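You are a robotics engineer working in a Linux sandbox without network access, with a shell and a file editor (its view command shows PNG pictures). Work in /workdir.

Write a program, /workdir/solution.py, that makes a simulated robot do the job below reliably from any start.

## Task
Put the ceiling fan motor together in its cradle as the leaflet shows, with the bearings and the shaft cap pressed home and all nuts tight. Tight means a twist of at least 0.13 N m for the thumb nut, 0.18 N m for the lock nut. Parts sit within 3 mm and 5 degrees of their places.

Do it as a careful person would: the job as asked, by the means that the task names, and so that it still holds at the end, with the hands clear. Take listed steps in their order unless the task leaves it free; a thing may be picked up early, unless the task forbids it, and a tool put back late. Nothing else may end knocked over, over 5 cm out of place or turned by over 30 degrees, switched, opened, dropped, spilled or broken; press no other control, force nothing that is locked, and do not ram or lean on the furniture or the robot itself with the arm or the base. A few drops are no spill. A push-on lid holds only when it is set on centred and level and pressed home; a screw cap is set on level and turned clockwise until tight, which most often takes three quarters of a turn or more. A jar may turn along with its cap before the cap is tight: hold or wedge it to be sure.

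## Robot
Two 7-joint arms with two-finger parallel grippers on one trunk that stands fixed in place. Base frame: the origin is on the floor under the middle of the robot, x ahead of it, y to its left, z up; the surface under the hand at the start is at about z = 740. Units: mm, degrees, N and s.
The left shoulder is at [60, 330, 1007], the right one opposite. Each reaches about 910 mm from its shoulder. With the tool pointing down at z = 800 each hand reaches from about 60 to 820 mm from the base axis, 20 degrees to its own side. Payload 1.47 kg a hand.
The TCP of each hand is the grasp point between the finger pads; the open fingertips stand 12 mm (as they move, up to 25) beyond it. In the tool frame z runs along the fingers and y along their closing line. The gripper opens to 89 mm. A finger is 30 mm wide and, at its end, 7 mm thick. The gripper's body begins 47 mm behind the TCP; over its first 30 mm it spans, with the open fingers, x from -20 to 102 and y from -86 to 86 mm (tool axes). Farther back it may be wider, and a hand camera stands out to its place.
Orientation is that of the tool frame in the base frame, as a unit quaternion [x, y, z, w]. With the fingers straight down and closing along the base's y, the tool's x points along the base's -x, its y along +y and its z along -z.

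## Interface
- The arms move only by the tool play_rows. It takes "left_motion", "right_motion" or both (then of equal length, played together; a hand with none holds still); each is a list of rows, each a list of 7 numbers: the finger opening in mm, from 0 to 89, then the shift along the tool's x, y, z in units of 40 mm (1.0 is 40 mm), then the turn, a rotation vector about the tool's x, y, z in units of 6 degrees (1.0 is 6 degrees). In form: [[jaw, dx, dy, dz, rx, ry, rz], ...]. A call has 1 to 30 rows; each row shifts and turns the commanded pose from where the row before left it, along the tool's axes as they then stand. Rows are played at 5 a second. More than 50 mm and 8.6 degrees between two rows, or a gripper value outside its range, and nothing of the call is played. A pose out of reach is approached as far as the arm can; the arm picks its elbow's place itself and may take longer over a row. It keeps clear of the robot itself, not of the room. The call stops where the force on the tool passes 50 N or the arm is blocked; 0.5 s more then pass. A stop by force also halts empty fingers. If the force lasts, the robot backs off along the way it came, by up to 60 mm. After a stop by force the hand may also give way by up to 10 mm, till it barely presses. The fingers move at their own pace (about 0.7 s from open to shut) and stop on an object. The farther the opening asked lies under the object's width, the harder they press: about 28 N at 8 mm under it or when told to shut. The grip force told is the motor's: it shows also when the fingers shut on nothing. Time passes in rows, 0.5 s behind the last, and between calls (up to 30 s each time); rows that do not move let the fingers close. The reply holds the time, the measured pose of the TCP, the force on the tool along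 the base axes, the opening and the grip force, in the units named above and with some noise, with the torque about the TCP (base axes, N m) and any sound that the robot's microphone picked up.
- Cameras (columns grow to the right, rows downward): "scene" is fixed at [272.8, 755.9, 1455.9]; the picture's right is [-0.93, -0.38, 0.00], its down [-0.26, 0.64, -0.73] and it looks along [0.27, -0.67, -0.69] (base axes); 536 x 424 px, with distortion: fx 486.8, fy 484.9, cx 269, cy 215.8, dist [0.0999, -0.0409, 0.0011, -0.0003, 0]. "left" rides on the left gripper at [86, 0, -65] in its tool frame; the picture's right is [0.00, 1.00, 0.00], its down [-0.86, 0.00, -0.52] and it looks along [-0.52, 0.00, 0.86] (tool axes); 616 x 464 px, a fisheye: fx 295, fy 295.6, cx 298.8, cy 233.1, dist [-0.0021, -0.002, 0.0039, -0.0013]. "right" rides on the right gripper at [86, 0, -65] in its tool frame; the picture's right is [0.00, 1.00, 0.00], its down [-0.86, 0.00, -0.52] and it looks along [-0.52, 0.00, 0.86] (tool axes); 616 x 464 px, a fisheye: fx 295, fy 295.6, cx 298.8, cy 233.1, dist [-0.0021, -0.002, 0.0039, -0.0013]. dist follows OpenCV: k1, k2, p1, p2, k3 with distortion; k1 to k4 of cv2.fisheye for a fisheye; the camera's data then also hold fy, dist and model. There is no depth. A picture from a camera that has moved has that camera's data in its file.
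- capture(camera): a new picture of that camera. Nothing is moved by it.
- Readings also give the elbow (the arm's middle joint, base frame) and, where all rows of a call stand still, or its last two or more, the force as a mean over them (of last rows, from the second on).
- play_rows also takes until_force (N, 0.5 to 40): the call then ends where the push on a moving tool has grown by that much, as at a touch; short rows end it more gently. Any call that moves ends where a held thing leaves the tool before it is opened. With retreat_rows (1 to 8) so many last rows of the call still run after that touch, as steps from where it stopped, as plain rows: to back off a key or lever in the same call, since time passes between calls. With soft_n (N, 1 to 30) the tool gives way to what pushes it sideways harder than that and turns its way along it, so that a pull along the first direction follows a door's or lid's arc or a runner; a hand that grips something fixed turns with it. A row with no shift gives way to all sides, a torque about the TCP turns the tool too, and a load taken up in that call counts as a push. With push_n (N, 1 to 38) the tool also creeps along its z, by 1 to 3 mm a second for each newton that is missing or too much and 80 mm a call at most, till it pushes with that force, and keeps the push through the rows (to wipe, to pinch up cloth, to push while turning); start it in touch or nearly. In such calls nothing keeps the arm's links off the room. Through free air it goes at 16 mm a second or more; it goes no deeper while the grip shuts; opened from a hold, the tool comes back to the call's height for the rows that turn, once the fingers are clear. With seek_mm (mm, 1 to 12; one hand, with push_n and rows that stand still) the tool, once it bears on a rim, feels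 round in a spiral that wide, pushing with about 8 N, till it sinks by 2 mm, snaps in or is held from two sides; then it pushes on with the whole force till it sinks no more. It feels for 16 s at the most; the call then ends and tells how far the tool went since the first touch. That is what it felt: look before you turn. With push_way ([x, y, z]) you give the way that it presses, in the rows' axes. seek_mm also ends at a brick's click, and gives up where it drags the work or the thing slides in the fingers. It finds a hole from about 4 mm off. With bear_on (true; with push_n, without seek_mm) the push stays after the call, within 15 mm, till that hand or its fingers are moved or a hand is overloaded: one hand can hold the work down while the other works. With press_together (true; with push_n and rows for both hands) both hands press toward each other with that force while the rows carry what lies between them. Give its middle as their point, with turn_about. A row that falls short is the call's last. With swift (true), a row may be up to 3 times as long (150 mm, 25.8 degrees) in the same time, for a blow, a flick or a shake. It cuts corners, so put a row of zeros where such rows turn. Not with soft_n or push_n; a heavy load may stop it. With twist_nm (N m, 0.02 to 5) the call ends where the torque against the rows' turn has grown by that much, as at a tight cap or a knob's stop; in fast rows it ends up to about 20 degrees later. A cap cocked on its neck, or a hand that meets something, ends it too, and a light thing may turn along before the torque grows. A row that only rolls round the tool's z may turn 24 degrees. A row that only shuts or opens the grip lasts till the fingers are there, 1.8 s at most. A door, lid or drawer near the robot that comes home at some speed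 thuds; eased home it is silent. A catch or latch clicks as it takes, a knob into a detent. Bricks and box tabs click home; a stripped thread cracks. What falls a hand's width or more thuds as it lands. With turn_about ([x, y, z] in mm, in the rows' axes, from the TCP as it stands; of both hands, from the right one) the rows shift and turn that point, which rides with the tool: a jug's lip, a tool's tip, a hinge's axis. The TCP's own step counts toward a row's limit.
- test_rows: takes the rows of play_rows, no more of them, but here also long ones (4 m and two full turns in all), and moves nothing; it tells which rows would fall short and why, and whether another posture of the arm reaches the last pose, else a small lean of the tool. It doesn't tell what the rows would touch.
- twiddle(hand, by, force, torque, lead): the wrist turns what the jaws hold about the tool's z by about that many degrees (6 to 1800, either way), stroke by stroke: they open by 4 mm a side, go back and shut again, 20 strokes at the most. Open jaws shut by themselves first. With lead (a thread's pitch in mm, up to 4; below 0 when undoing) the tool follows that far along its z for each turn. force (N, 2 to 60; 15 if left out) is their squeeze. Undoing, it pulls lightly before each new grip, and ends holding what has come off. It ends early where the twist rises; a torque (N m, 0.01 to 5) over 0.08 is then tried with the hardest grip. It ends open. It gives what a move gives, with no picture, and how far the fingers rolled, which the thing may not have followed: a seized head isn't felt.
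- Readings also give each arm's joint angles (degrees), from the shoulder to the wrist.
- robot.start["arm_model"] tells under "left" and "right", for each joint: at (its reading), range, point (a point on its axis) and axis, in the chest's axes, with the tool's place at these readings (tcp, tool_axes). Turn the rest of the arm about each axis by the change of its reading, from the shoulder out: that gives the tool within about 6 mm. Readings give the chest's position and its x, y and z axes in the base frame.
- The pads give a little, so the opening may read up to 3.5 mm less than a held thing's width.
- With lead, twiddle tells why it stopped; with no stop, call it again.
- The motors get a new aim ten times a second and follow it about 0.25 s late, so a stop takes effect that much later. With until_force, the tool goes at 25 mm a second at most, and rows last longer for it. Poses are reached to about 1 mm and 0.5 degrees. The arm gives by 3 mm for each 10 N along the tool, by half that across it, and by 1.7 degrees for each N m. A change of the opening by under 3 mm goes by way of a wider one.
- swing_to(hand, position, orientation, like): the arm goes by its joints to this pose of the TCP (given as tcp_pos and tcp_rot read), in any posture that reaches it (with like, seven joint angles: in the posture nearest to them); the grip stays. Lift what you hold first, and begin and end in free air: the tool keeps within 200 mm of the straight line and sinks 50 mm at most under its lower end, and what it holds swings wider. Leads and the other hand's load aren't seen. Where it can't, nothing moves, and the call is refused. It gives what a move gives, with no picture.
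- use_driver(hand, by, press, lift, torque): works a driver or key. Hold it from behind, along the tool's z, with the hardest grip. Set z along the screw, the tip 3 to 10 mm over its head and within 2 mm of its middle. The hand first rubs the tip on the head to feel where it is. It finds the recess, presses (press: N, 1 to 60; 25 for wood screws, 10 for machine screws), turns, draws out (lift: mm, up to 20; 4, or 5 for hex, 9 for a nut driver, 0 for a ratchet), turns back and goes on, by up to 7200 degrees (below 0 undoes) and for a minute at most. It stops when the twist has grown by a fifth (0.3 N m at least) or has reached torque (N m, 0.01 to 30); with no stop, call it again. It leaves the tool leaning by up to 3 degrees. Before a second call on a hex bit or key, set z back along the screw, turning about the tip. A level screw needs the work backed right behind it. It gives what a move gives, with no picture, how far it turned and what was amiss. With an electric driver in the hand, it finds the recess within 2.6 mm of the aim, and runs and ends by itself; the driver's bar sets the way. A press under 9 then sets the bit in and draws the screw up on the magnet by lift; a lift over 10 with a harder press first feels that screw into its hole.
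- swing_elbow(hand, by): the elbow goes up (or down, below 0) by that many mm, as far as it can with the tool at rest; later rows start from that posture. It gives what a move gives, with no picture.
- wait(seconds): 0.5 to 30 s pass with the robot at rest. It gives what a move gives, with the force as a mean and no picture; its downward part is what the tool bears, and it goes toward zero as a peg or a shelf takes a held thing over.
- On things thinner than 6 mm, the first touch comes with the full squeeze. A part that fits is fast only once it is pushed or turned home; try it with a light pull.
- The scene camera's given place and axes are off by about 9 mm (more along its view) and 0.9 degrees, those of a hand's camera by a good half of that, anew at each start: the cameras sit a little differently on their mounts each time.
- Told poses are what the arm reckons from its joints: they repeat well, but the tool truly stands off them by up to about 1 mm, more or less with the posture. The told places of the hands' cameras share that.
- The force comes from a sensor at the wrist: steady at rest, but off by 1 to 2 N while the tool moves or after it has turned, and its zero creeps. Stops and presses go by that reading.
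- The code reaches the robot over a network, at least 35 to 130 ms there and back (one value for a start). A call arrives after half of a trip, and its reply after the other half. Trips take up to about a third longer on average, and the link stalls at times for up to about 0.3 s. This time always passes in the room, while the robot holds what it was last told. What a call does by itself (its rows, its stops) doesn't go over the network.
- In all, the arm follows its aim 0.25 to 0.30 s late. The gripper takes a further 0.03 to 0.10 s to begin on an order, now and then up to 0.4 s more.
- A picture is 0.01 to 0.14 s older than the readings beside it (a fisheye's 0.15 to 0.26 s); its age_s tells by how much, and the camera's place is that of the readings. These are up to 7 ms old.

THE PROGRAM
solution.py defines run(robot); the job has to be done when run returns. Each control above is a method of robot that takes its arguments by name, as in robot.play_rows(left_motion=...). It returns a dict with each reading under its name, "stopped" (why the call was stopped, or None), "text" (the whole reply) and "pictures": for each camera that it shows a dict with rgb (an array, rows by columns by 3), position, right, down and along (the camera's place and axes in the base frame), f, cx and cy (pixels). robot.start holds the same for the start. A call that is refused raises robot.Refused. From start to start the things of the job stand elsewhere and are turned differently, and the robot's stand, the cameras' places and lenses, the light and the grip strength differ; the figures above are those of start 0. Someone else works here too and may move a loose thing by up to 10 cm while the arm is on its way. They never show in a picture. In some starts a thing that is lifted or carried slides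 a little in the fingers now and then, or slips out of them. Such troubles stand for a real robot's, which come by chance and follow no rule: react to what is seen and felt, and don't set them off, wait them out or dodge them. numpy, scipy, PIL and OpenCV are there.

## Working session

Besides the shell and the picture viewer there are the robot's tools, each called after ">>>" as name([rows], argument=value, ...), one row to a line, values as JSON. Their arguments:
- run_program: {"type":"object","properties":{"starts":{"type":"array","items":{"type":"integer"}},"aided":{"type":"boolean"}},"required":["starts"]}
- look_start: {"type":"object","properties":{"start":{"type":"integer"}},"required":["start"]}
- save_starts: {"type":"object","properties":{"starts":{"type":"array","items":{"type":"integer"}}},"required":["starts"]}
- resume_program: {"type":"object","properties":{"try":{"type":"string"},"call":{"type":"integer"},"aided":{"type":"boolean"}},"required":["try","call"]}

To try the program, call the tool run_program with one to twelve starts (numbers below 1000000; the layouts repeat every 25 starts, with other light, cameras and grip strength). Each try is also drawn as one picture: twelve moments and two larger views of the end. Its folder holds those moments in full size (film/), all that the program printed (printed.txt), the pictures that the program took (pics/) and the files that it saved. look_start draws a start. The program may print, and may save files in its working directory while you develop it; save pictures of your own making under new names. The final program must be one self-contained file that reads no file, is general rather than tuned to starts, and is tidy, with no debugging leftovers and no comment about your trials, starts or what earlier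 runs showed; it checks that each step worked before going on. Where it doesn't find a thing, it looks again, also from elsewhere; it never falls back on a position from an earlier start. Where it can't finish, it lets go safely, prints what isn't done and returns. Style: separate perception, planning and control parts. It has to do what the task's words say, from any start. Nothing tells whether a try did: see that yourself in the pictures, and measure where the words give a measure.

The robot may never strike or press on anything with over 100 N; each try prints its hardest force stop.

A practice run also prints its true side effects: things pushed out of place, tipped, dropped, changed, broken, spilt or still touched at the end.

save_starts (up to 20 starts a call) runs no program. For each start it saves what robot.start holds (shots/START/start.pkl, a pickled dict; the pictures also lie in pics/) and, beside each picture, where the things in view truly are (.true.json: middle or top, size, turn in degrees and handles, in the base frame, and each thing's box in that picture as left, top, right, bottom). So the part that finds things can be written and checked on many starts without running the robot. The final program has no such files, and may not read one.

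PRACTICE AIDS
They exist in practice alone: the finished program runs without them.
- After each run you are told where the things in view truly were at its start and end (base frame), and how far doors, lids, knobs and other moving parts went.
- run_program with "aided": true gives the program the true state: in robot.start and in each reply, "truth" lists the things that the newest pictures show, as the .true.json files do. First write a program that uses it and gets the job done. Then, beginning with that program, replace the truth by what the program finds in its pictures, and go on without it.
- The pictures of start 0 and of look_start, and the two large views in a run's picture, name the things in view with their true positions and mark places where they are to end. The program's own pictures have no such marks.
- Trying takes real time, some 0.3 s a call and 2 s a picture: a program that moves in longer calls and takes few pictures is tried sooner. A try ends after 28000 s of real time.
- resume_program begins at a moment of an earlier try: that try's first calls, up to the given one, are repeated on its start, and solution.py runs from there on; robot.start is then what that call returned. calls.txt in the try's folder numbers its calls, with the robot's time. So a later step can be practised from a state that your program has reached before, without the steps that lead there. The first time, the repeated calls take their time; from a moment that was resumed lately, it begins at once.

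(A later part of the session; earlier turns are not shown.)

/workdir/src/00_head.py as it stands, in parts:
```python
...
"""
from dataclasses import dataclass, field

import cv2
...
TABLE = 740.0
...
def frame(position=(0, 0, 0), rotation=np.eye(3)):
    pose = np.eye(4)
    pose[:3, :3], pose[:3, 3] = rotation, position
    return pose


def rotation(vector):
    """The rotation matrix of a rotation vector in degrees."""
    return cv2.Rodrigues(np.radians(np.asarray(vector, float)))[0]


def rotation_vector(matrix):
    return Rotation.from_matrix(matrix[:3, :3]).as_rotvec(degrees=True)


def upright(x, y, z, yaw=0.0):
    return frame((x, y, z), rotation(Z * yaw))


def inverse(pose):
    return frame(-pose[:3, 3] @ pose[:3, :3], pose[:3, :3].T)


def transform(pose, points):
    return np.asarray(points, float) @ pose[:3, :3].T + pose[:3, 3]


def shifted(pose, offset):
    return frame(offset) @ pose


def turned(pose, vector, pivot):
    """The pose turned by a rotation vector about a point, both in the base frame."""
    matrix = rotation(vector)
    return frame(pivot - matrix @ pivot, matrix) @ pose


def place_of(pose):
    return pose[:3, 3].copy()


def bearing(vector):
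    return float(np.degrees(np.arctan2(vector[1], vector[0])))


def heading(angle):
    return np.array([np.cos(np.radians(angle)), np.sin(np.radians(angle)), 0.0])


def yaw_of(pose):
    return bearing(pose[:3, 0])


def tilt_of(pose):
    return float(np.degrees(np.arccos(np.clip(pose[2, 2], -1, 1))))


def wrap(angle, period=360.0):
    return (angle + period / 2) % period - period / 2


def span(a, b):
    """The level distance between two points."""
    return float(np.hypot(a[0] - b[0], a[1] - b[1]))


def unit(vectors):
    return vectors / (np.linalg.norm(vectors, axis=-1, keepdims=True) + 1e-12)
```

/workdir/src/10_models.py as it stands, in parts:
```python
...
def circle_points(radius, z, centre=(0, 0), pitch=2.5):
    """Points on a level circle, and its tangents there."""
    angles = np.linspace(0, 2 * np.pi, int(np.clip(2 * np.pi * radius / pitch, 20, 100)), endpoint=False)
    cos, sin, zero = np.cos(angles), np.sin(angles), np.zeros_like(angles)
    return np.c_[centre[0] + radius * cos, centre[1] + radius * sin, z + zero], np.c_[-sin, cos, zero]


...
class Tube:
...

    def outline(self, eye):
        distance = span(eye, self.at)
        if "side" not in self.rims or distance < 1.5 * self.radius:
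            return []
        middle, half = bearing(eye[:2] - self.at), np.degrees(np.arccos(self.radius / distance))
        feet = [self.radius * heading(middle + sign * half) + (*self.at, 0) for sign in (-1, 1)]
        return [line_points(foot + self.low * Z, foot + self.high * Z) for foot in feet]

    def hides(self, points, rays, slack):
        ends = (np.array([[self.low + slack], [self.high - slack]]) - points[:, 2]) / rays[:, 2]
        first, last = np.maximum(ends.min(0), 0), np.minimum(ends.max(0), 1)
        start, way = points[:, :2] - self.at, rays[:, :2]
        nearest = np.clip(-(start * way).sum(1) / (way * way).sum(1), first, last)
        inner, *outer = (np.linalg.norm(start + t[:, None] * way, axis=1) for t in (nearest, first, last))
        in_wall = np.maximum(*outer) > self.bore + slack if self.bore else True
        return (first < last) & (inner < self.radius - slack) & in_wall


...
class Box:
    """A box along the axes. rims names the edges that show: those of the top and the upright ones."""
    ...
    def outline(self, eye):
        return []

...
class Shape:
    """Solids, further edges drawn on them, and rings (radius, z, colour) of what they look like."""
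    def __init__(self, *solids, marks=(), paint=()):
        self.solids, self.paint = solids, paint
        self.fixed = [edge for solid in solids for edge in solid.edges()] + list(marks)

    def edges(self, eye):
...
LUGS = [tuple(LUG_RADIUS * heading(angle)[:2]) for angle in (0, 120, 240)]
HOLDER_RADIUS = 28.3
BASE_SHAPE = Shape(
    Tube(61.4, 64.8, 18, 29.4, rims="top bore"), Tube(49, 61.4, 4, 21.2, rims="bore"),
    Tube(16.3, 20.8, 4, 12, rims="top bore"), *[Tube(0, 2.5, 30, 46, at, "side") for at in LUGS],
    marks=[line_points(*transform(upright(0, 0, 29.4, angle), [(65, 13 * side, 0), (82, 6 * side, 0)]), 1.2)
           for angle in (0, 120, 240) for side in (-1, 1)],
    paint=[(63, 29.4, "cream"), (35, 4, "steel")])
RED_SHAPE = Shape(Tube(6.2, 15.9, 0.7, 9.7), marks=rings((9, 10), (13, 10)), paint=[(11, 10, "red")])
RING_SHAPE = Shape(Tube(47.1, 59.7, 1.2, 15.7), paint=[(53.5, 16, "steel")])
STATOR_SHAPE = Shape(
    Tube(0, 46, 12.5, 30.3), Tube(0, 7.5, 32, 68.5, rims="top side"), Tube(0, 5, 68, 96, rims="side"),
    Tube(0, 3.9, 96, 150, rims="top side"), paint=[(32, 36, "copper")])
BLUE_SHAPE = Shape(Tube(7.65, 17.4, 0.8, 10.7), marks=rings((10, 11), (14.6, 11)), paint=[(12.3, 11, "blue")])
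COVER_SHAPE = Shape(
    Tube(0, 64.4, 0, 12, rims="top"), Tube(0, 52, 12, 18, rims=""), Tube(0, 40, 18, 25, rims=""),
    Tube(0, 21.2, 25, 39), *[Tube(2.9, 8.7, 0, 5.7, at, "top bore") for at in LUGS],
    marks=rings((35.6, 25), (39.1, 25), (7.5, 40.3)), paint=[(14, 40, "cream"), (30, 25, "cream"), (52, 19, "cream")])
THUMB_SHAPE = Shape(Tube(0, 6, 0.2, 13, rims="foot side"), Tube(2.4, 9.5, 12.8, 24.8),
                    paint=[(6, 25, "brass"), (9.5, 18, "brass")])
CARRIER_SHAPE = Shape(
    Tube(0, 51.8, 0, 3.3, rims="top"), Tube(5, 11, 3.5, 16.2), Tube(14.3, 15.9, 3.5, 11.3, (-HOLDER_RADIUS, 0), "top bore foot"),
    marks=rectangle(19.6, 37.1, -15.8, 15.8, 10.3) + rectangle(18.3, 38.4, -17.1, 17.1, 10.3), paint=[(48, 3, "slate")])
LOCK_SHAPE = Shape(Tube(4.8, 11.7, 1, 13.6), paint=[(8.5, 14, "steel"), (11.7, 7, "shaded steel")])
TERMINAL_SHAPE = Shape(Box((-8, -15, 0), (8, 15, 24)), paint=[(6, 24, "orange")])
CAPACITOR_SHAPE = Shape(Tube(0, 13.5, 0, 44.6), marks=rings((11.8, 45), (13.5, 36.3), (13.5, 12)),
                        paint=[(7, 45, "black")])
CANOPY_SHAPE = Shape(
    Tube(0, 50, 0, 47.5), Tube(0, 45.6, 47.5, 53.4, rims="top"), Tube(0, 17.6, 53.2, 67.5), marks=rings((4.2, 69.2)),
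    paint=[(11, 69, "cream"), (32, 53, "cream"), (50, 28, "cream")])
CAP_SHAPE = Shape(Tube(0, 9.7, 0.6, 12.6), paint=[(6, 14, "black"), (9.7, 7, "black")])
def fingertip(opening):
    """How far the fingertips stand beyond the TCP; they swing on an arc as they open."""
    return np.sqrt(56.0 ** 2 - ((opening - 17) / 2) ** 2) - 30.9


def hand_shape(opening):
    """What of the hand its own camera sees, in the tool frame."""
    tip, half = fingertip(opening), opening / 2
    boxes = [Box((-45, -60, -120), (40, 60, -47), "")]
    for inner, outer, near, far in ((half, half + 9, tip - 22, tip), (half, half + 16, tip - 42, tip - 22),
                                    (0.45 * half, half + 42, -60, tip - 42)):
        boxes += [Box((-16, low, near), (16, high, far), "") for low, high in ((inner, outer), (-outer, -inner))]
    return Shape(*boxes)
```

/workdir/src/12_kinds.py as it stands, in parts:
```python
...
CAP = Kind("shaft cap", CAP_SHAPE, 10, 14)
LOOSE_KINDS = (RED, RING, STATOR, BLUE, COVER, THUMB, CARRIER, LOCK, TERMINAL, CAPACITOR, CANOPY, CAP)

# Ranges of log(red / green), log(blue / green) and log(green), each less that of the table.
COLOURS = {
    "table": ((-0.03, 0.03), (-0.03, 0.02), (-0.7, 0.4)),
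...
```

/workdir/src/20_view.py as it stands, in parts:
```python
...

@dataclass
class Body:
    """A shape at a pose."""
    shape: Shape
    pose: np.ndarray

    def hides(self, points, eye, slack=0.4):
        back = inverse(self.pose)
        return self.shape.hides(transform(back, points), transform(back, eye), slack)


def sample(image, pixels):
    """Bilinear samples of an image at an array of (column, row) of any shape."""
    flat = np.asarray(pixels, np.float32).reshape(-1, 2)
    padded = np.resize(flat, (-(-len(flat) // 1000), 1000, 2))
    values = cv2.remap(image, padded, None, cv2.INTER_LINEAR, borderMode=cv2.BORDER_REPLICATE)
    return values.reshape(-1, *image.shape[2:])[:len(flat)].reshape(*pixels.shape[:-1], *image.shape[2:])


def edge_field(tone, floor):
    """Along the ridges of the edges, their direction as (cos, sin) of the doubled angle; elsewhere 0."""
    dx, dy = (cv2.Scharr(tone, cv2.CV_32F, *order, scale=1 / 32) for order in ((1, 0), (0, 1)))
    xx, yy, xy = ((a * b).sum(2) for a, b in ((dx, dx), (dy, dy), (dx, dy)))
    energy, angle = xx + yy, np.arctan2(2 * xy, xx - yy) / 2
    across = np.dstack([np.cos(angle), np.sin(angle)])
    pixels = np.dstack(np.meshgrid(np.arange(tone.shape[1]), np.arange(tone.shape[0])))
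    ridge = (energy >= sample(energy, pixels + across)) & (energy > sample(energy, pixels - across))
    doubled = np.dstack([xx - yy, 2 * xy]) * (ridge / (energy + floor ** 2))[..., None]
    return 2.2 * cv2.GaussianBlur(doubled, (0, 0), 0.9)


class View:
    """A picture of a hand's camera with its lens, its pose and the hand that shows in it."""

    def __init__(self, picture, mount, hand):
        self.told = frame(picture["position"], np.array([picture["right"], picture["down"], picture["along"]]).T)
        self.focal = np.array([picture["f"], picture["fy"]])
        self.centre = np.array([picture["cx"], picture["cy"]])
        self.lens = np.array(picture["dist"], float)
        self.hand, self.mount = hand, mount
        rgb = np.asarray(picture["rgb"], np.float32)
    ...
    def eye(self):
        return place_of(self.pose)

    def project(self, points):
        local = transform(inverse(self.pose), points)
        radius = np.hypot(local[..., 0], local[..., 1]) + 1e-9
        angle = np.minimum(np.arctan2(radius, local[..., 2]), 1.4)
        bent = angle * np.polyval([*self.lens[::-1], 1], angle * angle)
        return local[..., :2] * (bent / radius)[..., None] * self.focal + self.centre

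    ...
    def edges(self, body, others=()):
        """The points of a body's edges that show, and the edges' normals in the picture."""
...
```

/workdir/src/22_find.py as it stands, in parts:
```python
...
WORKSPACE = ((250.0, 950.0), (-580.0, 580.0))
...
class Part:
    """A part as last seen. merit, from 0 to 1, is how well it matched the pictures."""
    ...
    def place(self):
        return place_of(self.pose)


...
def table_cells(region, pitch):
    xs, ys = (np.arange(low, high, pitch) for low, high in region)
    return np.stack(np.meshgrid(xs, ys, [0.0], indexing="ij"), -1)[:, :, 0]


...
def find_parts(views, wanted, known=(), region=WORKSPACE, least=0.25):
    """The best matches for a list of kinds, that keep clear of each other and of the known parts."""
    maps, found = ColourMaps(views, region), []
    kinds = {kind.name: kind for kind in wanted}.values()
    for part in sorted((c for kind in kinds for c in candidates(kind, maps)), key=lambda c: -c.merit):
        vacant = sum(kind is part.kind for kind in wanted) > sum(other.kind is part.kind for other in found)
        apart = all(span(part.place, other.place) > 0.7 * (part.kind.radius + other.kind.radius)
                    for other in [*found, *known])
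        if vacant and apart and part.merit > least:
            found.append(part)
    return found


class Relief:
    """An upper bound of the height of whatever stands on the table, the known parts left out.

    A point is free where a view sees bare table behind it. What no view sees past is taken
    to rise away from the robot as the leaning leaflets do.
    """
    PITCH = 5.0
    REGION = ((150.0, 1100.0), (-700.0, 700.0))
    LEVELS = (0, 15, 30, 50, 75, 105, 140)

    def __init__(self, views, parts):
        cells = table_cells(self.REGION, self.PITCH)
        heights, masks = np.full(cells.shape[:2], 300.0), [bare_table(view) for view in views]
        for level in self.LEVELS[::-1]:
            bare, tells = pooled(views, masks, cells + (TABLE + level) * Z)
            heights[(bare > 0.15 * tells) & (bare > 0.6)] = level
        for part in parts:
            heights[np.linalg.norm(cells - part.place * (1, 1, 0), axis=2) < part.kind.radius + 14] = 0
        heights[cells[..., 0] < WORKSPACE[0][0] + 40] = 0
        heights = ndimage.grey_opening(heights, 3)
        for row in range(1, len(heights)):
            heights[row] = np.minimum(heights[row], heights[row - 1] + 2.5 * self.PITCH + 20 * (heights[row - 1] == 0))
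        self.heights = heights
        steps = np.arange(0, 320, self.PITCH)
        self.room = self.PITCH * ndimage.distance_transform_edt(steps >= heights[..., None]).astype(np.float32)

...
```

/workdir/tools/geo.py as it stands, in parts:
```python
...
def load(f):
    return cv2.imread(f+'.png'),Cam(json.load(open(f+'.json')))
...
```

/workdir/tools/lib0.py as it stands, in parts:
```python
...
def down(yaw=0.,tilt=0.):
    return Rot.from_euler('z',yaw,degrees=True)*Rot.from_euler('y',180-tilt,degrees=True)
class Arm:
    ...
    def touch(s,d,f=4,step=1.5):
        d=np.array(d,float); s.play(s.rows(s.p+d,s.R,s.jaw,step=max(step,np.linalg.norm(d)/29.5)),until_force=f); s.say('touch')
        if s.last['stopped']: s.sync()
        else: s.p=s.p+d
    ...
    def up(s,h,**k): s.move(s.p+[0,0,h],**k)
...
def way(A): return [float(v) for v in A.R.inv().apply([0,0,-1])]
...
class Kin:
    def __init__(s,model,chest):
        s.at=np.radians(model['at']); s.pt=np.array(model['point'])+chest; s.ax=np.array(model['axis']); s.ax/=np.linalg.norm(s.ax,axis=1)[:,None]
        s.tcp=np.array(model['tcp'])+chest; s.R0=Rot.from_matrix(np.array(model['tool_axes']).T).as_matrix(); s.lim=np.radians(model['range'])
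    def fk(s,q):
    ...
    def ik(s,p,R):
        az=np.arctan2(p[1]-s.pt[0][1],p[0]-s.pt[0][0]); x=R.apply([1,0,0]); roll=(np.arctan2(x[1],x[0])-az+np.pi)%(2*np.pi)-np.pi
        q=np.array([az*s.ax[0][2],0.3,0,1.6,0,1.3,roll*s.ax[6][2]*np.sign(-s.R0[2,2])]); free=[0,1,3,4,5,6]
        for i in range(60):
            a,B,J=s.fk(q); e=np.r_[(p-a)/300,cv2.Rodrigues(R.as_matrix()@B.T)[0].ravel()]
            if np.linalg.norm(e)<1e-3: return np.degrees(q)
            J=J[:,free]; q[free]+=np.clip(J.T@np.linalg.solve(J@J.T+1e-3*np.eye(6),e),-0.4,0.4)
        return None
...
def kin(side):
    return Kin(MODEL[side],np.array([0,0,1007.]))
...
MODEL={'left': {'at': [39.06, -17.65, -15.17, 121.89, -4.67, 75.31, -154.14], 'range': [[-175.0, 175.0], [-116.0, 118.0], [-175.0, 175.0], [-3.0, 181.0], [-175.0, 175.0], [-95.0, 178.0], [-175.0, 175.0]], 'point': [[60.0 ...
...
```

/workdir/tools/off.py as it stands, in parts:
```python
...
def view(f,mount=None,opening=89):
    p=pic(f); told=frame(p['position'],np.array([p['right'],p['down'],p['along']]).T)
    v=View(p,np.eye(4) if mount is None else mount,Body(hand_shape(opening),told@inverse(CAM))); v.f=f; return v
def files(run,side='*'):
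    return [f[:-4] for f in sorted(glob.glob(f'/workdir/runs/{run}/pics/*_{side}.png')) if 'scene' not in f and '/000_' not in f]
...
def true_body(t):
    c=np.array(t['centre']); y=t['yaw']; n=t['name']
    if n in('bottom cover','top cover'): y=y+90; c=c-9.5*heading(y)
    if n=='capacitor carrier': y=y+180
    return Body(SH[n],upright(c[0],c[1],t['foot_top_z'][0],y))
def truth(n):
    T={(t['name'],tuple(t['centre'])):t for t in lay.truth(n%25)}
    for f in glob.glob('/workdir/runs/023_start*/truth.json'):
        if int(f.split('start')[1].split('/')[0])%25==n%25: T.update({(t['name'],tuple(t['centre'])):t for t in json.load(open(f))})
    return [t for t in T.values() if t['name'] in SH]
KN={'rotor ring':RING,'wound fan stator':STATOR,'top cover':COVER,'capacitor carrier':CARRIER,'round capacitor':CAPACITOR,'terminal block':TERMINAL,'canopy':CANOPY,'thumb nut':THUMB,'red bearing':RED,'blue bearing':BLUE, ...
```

```bash
cd /workdir/src && python3 - <<'EOF'
s=open('00_head.py').read()
s=s.replace("from dataclasses import dataclass, field\n","from copy import copy\nfrom dataclasses import dataclass\nfrom functools import lru_cache\n")
s+='''

def raised(pose, height):
    return shifted(pose, height * Z)


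def pointing_down(yaw, lean=0.0):
    """A tool rotation with a level closing line. The lean lifts the camera and points the fingers its way."""
    return rotation(Z * yaw) @ rotation(Y * (180 + lean))


def hand_yaw(pose):
    """The part of a tool's rotation that is a turn about the vertical, as pointing_down takes it."""
    turn = pose[:3, :3] @ pointing_down(0).T
    return float(np.degrees(np.arctan2(turn[1, 0] - turn[0, 1], turn[0, 0] + turn[1, 1])))
'''
open('00_head.py','w').write(s)

s=open('10_models.py').read()
i=s.index('def hand_shape')
s=s[:i]+'''def finger_boxes(opening):
    tip, half, knuckle = fingertip(opening), opening / 2, 58.4 + 0.31 * opening
    links = ((15, half, half + 7.5, tip - 18, tip), (15, half, half + 10, tip - 38, tip - 18),
             (16, half, half + 22, tip - 55, tip - 38), (17, max(0.6 * half, 12), knuckle, -80, tip - 55))
    return [Box((-wide, low, near), (wide, high, far)) for wide, inner, outer, near, far in links
            for low, high in ((inner, outer), (-outer, -inner))]


PALM = Box((-25, -55, -120), (38, 55, -47))
HAND_FITTINGS = (Box((75, -20, -95), (112, 20, -58)), Box((36, -15, -122), (95, 15, -95)),
                 Box((-62, -35, -115), (-25, 35, -75)), Box((-42, -42, -260), (42, 42, -120)))


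def hand_shape(opening):
    """What of the hand its own camera sees, in the tool frame."""
    return Shape(PALM, *finger_boxes(opening))


@lru_cache(maxsize=None)
def hand_points(opening, pitch):
    """Points on the surface of the hand, in the tool frame."""
    return np.vstack([box.surface(pitch) for box in (PALM, *finger_boxes(opening), *HAND_FITTINGS)])
'''
s=s.replace('''    def hides(self, points, rays, slack):
        ends = (np.array([[self.low''','''    def surface(self, pitch):
        """Points that cover the underside."""
        radii = np.linspace(0, self.radius, 2 + int(self.radius / pitch))
        return np.vstack([circle_points(radius, self.low, self.at, pitch)[0] for radius in radii])

    def column(self):
        return *self.at, self.bore, self.radius, self.high

    def hides(self, points, rays, slack):
        ends = (np.array([[self.low''')
s=s.replace('''    def outline(self, eye):
        return []
''','''    def outline(self, eye):
        return []

    def surface(self, pitch):
        ticks = [np.linspace(a, b, 2 + int((b - a) / pitch)) for a, b in zip(self.low, self.high)]
        points = np.stack(np.meshgrid(*ticks), -1).reshape(-1, 3)
        return points[(np.isclose(points, self.low) | np.isclose(points, self.high)).any(1)]

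    def column(self):
        return *np.add(self.low, self.high)[:2] / 2, 0, span(self.low, self.high) / 2, self.high[2]
''')
s=s.replace("        self.fixed = [edge for solid in solids for edge in solid.edges()] + list(marks)\n",
"""        self.marks = list(marks)

    @cached_property
    def fixed(self):
        return [edge for solid in self.solids for edge in solid.edges()] + self.marks
""")
open('10_models.py','w').write(s)
s=open('00_head.py').read().replace("import lru_cache","import cached_property, lru_cache"); open('00_head.py','w').write(s)

s=open('12_kinds.py').read()
j=s.index('LOOSE_KINDS')
s='''

@dataclass
class Hold:
    """How a part is held. Heights are above its foot.

    width: the opening on it. contact: where the pads' contact should begin. lowest: the lowest
    a fingertip may go. aside: how far the held wall lies off the axis, along the closing line.
    yaws: the hand's yaws in the part's frame, if they aren't free.
    """
    width: float
    contact: float
    lowest: float
    leans: tuple = (0, 15, 28, 40)
    aside: float = 0.0
    yaws: tuple = ()


@dataclass(eq=False)
class Kind:
    """A kind of part. period is the turn after which it looks the same, 0 if it is round."""
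    name: str
    shape: Shape
    radius: float
    height: float
    hold: Hold = None
    period: float = 0.0
    floors: tuple = (TABLE,)


BASE = Kind("bottom cover", BASE_SHAPE, 84, 46, period=120, floors=(TABLE + 8,))
RED = Kind("red bearing", RED_SHAPE, 16, 10, Hold(31.9, 5, 2.5))
RING = Kind("rotor ring", RING_SHAPE, 60, 16, Hold(14.9, 3, 2, aside=53.5))
STATOR = Kind("stator", STATOR_SHAPE, 46, 150, Hold(7.9, 122, 118), floors=(TABLE + 10, TABLE))
BLUE = Kind("blue bearing", BLUE_SHAPE, 17.5, 11, Hold(34, 5, 2, leans=(38,)))
COVER = Kind("top cover", COVER_SHAPE, 84, 40, Hold(43.5, 30.5, 27.2, leans=(38,)), period=120)
THUMB = Kind("thumb nut", THUMB_SHAPE, 10, 25, Hold(19.2, 13, 9))
CARRIER = Kind("carrier", CARRIER_SHAPE, 52, 16, Hold(21, 8, 5.5, yaws=(0, 180)), period=360)
LOCK = Kind("lock nut", LOCK_SHAPE, 12, 14, Hold(23.5, 4, 2))
TERMINAL = Kind("terminal block", TERMINAL_SHAPE, 17, 24, Hold(29.8, 11, 10.5, yaws=(0, 180)), period=180)
CAPACITOR = Kind("capacitor", CAPACITOR_SHAPE, 13.5, 45, Hold(26.4, 29, 27))
CANOPY = Kind("canopy", CANOPY_SHAPE, 51, 69, Hold(35.5, 56, 55.3))
CAP = Kind("shaft cap", CAP_SHAPE, 10, 14, Hold(19.9, 4, 2.5))


@dataclass
class Seat:
    """Where a part belongs: on which part, where in that one's frame, and how high its foot stands.

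    stop: the height that the foot must get under while the part is held. yaw: relative to the part below.
    """
    kind: Kind
    on: Kind
    height: float
    stop: float
    at: tuple = (0.0, 0.0)
    yaw: float = 0.0


SEATS = (
    Seat(RED, BASE, TABLE + 12, TABLE + 17.3),
    Seat(RING, BASE, TABLE + 30, TABLE + 36.5),
    Seat(STATOR, BASE, TABLE + 14, TABLE + 17),
    Seat(BLUE, BASE, TABLE + 54, TABLE + 57),
    Seat(COVER, BASE, TABLE + 38, TABLE + 41),
    *[Seat(THUMB, COVER, TABLE + 48, TABLE + 51, at) for at in LUGS],
    Seat(CARRIER, COVER, TABLE + 83, TABLE + 89),
    Seat(LOCK, CARRIER, TABLE + 108, TABLE + 112),
    Seat(TERMINAL, CARRIER, TABLE + 86, TABLE + 89, (HOLDER_RADIUS, 0)),
    Seat(CAPACITOR, CARRIER, TABLE + 86, TABLE + 89, (-HOLDER_RADIUS, 0)),
    Seat(CANOPY, CARRIER, TABLE + 86, TABLE + 89),
    Seat(CAP, CANOPY, TABLE + 155, TABLE + 162),
)
CARRIER_YAW = 90.0
'''+s[s.index('\n# Ranges of log'):]
open('12_kinds.py','w').write(s)

s=open('20_view.py').read()
s=s.replace('''    def project(self, points):''','''    def seen_from(self, tool):
        """The same camera at another pose of its hand, to tell what it would show."""
        other = copy(self)
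        other.told, other.hand = tool @ inverse(self.hand.pose) @ self.told, Body(self.hand.shape, tool)
        return other

    def project(self, points):''')
open('20_view.py','w').write(s)

s=open('22_find.py').read()
s=s.replace("@dataclass\nclass Part:","@dataclass(eq=False)\nclass Part:")
s=s.replace("    kinds = {kind.name: kind for kind in wanted}.values()\n    for part in sorted((c for kind in kinds for","    for part in sorted((c for kind in dict.fromkeys(wanted) for")
i=s.index('        for part in parts:\n            heights[')
s=s[:i]+'''        offsets = [np.linalg.norm(cells - part.place * (1, 1, 0), axis=2) for part in parts]
        for part, offset in zip(parts, offsets):
            heights[offset < part.kind.radius + 14] = 0
        xs = cells[:, 0, 0]
        heights[xs < WORKSPACE[0][0] + 40] = 0
        heights = ndimage.grey_opening(heights, 3)
        covered = ndimage.binary_closing((heights[(xs > 810) & (xs < 980)] > 0).mean(0) > 0.4, np.ones(7))
        heights[np.ix_(xs > self.LEAFLET_FOOT, covered)] = 300
        for row in range(1, len(heights)):
            heights[row] = np.minimum(heights[row], heights[row - 1] + 2.4 * self.PITCH + 20 * (heights[row - 1] == 0))
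        for part, offset in zip(parts, offsets):
            if part.kind is STATOR and part.place[2] > TABLE + 5:
                heights[offset < 44] = 20
        self.heights, self.widened = heights, {}

    def tops(self, points, margin):
        """The greatest height within a margin of each point; very low over bare table."""
        if margin not in self.widened:
            ticks = np.arange(-int(margin / self.PITCH) - 1, int(margin / self.PITCH) + 2) * self.PITCH
            wide = ndimage.maximum_filter(self.heights, footprint=np.hypot(ticks[:, None], ticks) <= margin)
            self.widened[margin] = np.where(wide > 0, TABLE + wide, -1e3)
        cells = np.rint((points[..., :2] - np.array(self.REGION)[:, 0]) / self.PITCH).astype(int)
        rows, columns = np.moveaxis(np.clip(cells, 0, np.array(self.heights.shape) - 1), -1, 0)
        return self.widened[margin][rows, columns]
'''
s=s.replace("    LEVELS = (0, 15, 30, 50, 75, 105, 140)\n","    LEVELS = (0, 15, 30, 50, 75, 105, 140)\n    LEAFLET_FOOT = 795.0\n")
open('22_find.py','w').write(s)
EOF
cat > 30_plan.py <<'EOF'


# ======================================================================================
# Planning: reach, room, grasps and routes
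# ======================================================================================

APPROACH_PLAY = 16
RELEASE_PLAY = 9
YAWS = np.arange(0, 360, 15.0)


class Kinematics:
    """An arm's joints, solved with the elbow in the upright plane through the shoulder."""
    FREE = [0, 1, 3, 4, 5, 6]

    def __init__(self, model, chest):
        self.zero, self.limits = np.array(model["at"]), np.array(model["range"])
        self.points = transform(chest, model["point"])
        self.axes = unit(np.array(model["axis"]) @ chest[:3, :3].T)
        axes = Rotation.from_matrix(np.array(model["tool_axes"]).T).as_matrix()
        self.tool, self.shoulder = chest @ frame(model["tcp"], axes), self.points[0]
        self.length = np.linalg.norm(np.diff(self.points[[0, 3, 4]], axis=0), axis=1).sum()

    def forward(self, joints):
        """The tool's pose, and each joint's point and axis."""
        pose, points, axes = np.eye(4), [], []
        for point, axis, angle in zip(self.points, self.axes, joints - self.zero):
            points.append(pose[:3, :3] @ point + pose[:3, 3])
            axes.append(pose[:3, :3] @ axis)
            pose = pose @ turned(np.eye(4), axis * angle, point)
        return pose @ self.tool, np.array(points), np.array(axes)

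    def easy_yaw(self, place):
        """The hand's yaw at a place that leaves the last joint in the middle of its range."""
        return bearing(place - self.shoulder) + 180

    def roll(self, pose):
        return wrap(hand_yaw(pose) - self.easy_yaw(place_of(pose)))

    def solve(self, pose):
        """Joint angles for a tool pose and the mm of reach left over, or None."""
        goal = place_of(pose)
        if np.linalg.norm(goal - 247 * pose[:3, 2] - self.shoulder) > self.length + 80:
            return None
        joints = np.array([bearing(goal - self.shoulder) * self.axes[0, 2], 20, 0, 90, 0, 70,
                           -self.roll(pose) * self.axes[6] @ self.tool[:3, 2]])
        for _ in range(25):
            tool, points, axes = self.forward(joints)
            error = np.r_[(goal - place_of(tool)) / 300, cv2.Rodrigues(pose[:3, :3] @ tool[:3, :3].T)[0].ravel()]
            if np.linalg.norm(error) < 2e-3:
                within = (joints > self.limits[:, 0] + 8).all() and (joints < self.limits[:, 1] - 8).all()
                return (joints, self.length - np.linalg.norm(points[4] - self.shoulder)) if within else None
            jacobian = np.c_[np.cross(axes, place_of(tool) - points) / 300, axes][self.FREE].T
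            step = jacobian.T @ np.linalg.solve(jacobian @ jacobian.T + 1e-4 * np.eye(6), error)
            joints[self.FREE] += np.degrees(np.clip(step, -0.4, 0.4))
        return None

    def strain(self, pose):
        """A cost for a stretched arm or a far rolled wrist; infinite out of reach."""
        solution = self.solve(pose)
        if solution is None or solution[1] < 7:
            return np.inf
        return max(0, 35 - solution[1]) ** 2 / 400 + (solution[0][6] / 150) ** 4


class Room:
    """What the hands have to keep clear of: the relief and the parts."""
    CROWDING = ((20, 0.0), (14, 0.3), (9, 0.8), (5, 2.0), (2.5, 5.0), (0.5, 12.0))

    def __init__(self, relief, parts):
        self.relief, self.parts = relief, parts

    def columns(self, without):
        """Upright tubes (x, y, bore, radius, top) that enclose the parts."""
        found = []
        for part in self.parts:
            if part not in without:
                for x, y, bore, radius, top in (solid.column() for solid in part.kind.shape.solids):
                    x, y, top = transform(part.pose, (x, y, top))
                    found.append((x, y, bore, radius, top))
        return found

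    def lift(self, points, beside, above, without=()):
        """How far clouds of points must rise to keep the margins beside and above everything."""
        tops = self.relief.tops(points, beside)
        low, high = points.reshape(-1, 3).min(0), points.reshape(-1, 3).max(0)
        for x, y, bore, radius, top in self.columns(without):
            reach = radius + beside
            if top + above > low[2] and low[0] - reach < x < high[0] + reach and low[1] - reach < y < high[1] + reach:
                distance = np.hypot(points[..., 0] - x, points[..., 1] - y)
                tops = np.maximum(tops, np.where((distance < reach) & (distance >= bore - beside), top, -1e3))
        return np.maximum((tops + above - points[..., 2]).max(-1), 0)

    def crowding(self, tool, opening, without=()):
        """A cost for how near the hand comes to anything; infinite if it would touch."""
        points = transform(tool, hand_points(round(opening), 7))
        return next((cost for margin, cost in self.CROWDING if self.lift(points, margin, 1.5, without) == 0), np.inf)


def grip_on(hold, yaw, lean):
    """The tool's pose in the frame of the part it holds. A leaning hand takes it with its lower corner."""
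    turn = pointing_down(yaw, lean)
    behind = 10 - 0.15 * lean if lean else 15
    corner = behind * heading(yaw) + max(hold.contact - behind * np.tan(np.radians(lean)), hold.lowest) * Z
    return frame(corner - turn @ (-15, 0, fingertip(hold.width)) + hold.aside * turn[:, 1], turn)


def burden(opening, part=None, grip=None):
    """Points on the hand and on what it holds, in the tool frame."""
    points = [hand_points(round(opening), 14)]
    if part:
        points += [transform(grip, solid.surface(12)) for solid in part.kind.shape.solids]
    return np.vstack(points)


@dataclass
class Transfer:
    """A way to move a part: the hand, its pose in the part's frame, and the turn of the part at its goal."""
    side: str
    hand: np.ndarray
    turn: float
    cost: float


class Planner:
    def __init__(self, kinematics, room):
        self.kinematics, self.room = kinematics, room

    def cost(self, side, tool, opening, rise, without=()):
        """The cost of a hand standing at a pose that it comes down to from higher up."""
        arm = self.kinematics[side]
        if tool[1, 3] * np.sign(arm.shoulder[1]) < -210:
            return np.inf
        strain = arm.strain(raised(tool, rise))
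        return strain + (self.room.crowding(tool, opening, without) if strain < np.inf else 0)

    def transfers(self, part, goal, stop):
        """The ways to take a part to a goal pose with one hand, the best first. It is let go at the height stop."""
        kind, ways = part.kind, []
        hold, release = kind.hold, raised(goal, stop - goal[2, 3] + 2)
        hover = float(self.room.lift(transform(release, burden(0, part, np.eye(4))[len(burden(0)):]), 10, 22, [part]))
        turns = np.arange(0, 360, kind.period) if kind.period else YAWS
        for side in self.kinematics:
            for lean in hold.leans:
                hands = [grip_on(hold, yaw, lean) for yaw in hold.yaws or YAWS]
                if kind.hold.aside:
                    hands += [shifted(hand, -2 * hold.aside * hand[:3, 1]) for hand in hands]
                endings = {}
                for index, hand in enumerate(hands):
                    start = self.cost(side, part.pose @ hand, hold.width + APPROACH_PLAY, 70, [part])
                    for turn in turns if start < np.inf else ():
                        key = (index >= len(YAWS), round(hand_yaw(hand) + turn) % 360)
                        tool = release @ upright(0, 0, 0, turn) @ hand
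                        if key not in endings:
                            endings[key] = self.cost(side, tool, hold.width + RELEASE_PLAY, hover, [part])
                        rolled = abs(self.kinematics[side].roll(tool) - self.kinematics[side].roll(part.pose @ hand))
                        cost = start + endings[key] + rolled / 200 + lean / (6 if hold.aside else 20)
                        if cost < np.inf:
                            ways.append(Transfer(side, hand, turn, cost))
        return sorted(ways, key=lambda way: way.cost)

    def route(self, side, start, goal, points, floor, without=()):
        """Poses from above the start to above the goal, as low as floor and the room allow; None if there is none."""
        middle = (place_of(start) + place_of(goal)) / 2
        across = np.cross(unit((place_of(goal) - place_of(start)) * (1, 1, 0)), Z)
        vias = [middle + offset * across for offset in (0, 70, -70, 150, -150, 240, -240)]
        vias.append((middle + self.kinematics[side].shoulder * 0.4) / 1.4)
        routes = [self.heights(self.sweep_path(side, start, via, goal), points, floor, without) for via in vias]
        for poses in sorted(routes, key=route_cost):
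            if all(self.kinematics[side].solve(pose) for pose in poses[::2] + poses[-1:]):
                return poses
        return None

    def sweep_path(self, side, start, via, goal):
        """A level curve through a point, along which the wrist rolls within its range."""
        arm, a, b = self.kinematics[side], place_of(start), place_of(goal)
        yaws = [hand_yaw(start), hand_yaw(goal)]
        slants = [rotation(-Z * yaw) @ pose[:3, :3] for yaw, pose in zip(yaws, (start, goal))]
        yaws = [arm.easy_yaw(place_of(pose)) + arm.roll(pose) for pose in (start, goal)]
        slant = rotation_vector(slants[1] @ slants[0].T)
        count = int(max((span(a, via) + span(via, b)) / 15, abs(yaws[1] - yaws[0]) / 7, np.linalg.norm(slant) / 5)) + 2
        return [frame(a + t * (b - a) + 4 * t * (1 - t) * (via - (a + b) / 2) * (1, 1, 0),
                      rotation(Z * (yaws[0] + t * (yaws[1] - yaws[0]))) @ rotation(t * slant) @ slants[0])
                for t in np.linspace(0, 1, count)]

    def heights(self, poses, points, floor, without):
        clouds = np.array([transform(pose, points) for pose in poses])
        places = np.array([place_of(pose) for pose in poses])
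        run = np.r_[0, np.cumsum(np.linalg.norm(np.diff(places[:, :2], axis=0), axis=1) + 2)]
        sunk = np.maximum(clouds[..., 2].min(1) - TABLE - 20, 0)
        clouds[..., 2] -= sunk[:, None]
        least = places[:, 2] - sunk + self.room.lift(clouds, 16, 14, without)
        level = places[:, 2] - clouds[..., 2].min(1) - sunk + floor
        least = np.maximum(least, np.minimum(level, np.minimum(places[0, 2] + 20 + run, places[-1, 2] + run[-1] - run)))
        least[[0, -1]] = np.maximum(least, places[:, 2])[[0, -1]]
        least = (least - 1.2 * np.maximum(abs(run[:, None] - run) - 20, 0)).max(1)
        return [raised(pose, z - pose[2, 3]) for pose, z in zip(poses, least)]


def route_cost(poses):
    places = np.array([place_of(pose) for pose in poses])
    steps = np.linalg.norm(np.diff(places, axis=0), axis=1)
    return steps.sum() + (steps * (places[1:, 2] - TABLE)).sum() / 150
EOF
cd /workdir; sed -i 's/^OUT=/OUT=/' tools/off.py; cat >> tools/off.py <<'EOF'
import lib0
CHEST=frame((0,0,1007))
KIN={s:Kinematics(lib0.MODEL[s],CHEST) for s in('left','right')}
EOF
cat > /tmp/t11.py <<'EOF'
import sys; sys.path.insert(0,'/workdir/tools')
from off import *
OUT=pickle.load(open('/workdir/view/cal.pkl','rb'))
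print(KIN['left'].length,KIN['left'].solve(frame((420,370,1030),pointing_down(180,31))),lib0.kin('left').ik(np.array([420,370,1030.]),lib0.down(180,-31)),KIN['right'].solve(frame((420,-370,1030),pointing_down(130,31))),lib0.kin('right').ik(np.array([420,-370,1030.]),lib0.down(130,-31)))
class Flat(Relief):
    def __init__(s,cy,parts):
        c=table_cells(s.REGION,s.PITCH); x,y=c[...,0],c[...,1]; h=np.zeros(x.shape); far=[p.place[1] for p in parts if p.place[0]+p.kind.radius>790]
        best=min(np.arange(-150,151,10),key=lambda d:abs(d)+1000*sum(abs(f-cy-d)<255 for f in far))
        h[(x>795)&((abs(y-cy-best)<212)|(y<cy-435)|(y>cy+450))]=1; h=h*np.minimum(300,20+2.4*(x-795)); h[x>990]=(20+2.4*(x-990))[x>990]+h[x>990]
        h[(abs(x-667)<88)&(abs(y-cy+485)<52)]=50; h[(abs(x-502)<50)&(abs(y-cy+630)<70)]=130
        s.heights=h; s.widened={}
for n in map(int,sys.argv[1:]):
    T=truth(n); P=[Part(KN[t['name']],true_body(t).pose) for t in T]
    if len(P)<15: print(n,'incomplete'); continue
    base=[p for p in P if p.kind is BASE][0]
    if 12<=n<20:
        V=[view(f,OUT[n+100,s][0]) for s in('left','right') for f in files(f'023_start{n+100}',s)]; R=Relief(V,P); del V
    else: R=Flat(base.place[1],P)
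    room=Room(R,P); pl=Planner(KIN,room); placed={BASE:base}; done=[]; s='%d: '%n; t0=time.time()
    for seat in SEATS:
        part=[p for p in P if p.kind is seat.kind and p not in done][0]; ref=placed[seat.on].pose
        goal=ref@upright(*seat.at,seat.height-ref[2,3],CARRIER_YAW-yaw_of(ref) if seat.kind is CARRIER else 0)
        W=pl.transfers(part,goal,seat.stop)
        if W:
            w=W[0]; g=goal@upright(0,0,0,w.turn); r=pl.route(w.side,part.pose@w.hand,raised(g@w.hand,0),burden(part.kind.hold.width,part,inverse(w.hand)),TABLE+20,[part])
            s+='%s %s%d %.1f%s; '%(part.kind.name[:5],w.side[0],round(180-tilt_of(w.hand)),w.cost,'' if r else ' NOROUTE')
        else: s+=part.kind.name[:5].upper()+' NONE(%d,%d); '%tuple(part.place[:2])
        part.pose=raised(goal,-5 if seat.kind is THUMB else -9 if seat.kind is LOCK else 0); placed[seat.kind]=part; done.append(part)
    print(s,'%.0fs'%(time.time()-t0),flush=True)
EOF
(python3 /tmp/t11.py 0 4 12 > /tmp/a.txt 2>&1 & python3 /tmp/t11.py 16 24 3 > /tmp/b.txt 2>&1; wait); cat /tmp/a.txt; tail -n +2 /tmp/b.txt
```

```text
648.8044294189151 (array([ -8.14, -46.89,   0.  , 156.56,   6.52,  39.77, -11.99]), np.float64(388.7957640050979)) [ -8.13 -46.84   0.   156.54   6.53  39.74 -12.  ] (array([  7.25, -37.6 ,   0.  , 147.22, -31.25,  56.61,  71.58]), np.float64(342.0435304225461)) [  7.25 -37.59   0.   147.21 -31.25  56.61  71.58]
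0: red b r0 0.3; rotor l0 0.0; stato l15 0.8; blue  l38 6.9; top c l38 14.3; thumb l0 0.0; thumb r0 0.0; thumb l0 0.0; carri r0 2.1; lock  r0 0.8; termi r0 1.1; capac r15 1.1; canop r0 1.1; shaft r15 0.8;  11s
4: red b r15 1.9; rotor l28 4.8; stato l15 1.0; blue  r38 7.0; top c r38 14.2; thumb r0 0.0; thumb r0 0.1; thumb l0 0.6; carri r0 2.5; lock  r0 0.8; termi l0 0.8; capac l0 0.9; canop r0 0.3; shaft r0 0.0;  11s
12: red b l0 0.3; rotor l0 0.0; stato l0 0.0; blue  r38 6.9; top c l38 14.0; thumb l0 0.1; thumb r0 0.0; thumb r0 0.9; carri l0 2.8; lock  r0 0.8; termi l28 3.8; capac r40 2.7; canop r0 1.1; shaft r0 0.3;  9s
16: red b r0 0.3; rotor l0 0.0; stato l0 0.0; blue  r38 7.7; top c l38 14.2; thumb l0 0.0; thumb r15 0.9; thumb r0 0.3; carri l0 2.6; lock  r0 0.8; termi r0 1.4; capac r40 3.1; canop r0 1.1; shaft r0 0.0;  11s
24: red b l0 0.3; rotor l0 0.0; stato l15 0.8; blue  l38 6.9; top c r38 14.0; THUMB NONE(807,97); thumb r0 0.0; thumb l0 0.0; carri l0 2.4; lock  r0 1.1; termi r15 3.0; capac r0 0.4; canop r15 1.1; shaft r28 6.4;  8s
3: red b r0 0.3; rotor l0 0.8; stato l15 0.8; blue  r38 7.1; top c l38 13.9; thumb r0 0.1; thumb r0 0.0; thumb r0 0.3; carri r0 2.2; lock  l0 1.3; termi l0 1.0; capac r0 0.4; canop r28 1.7; shaft r0 0.0;  9s
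```

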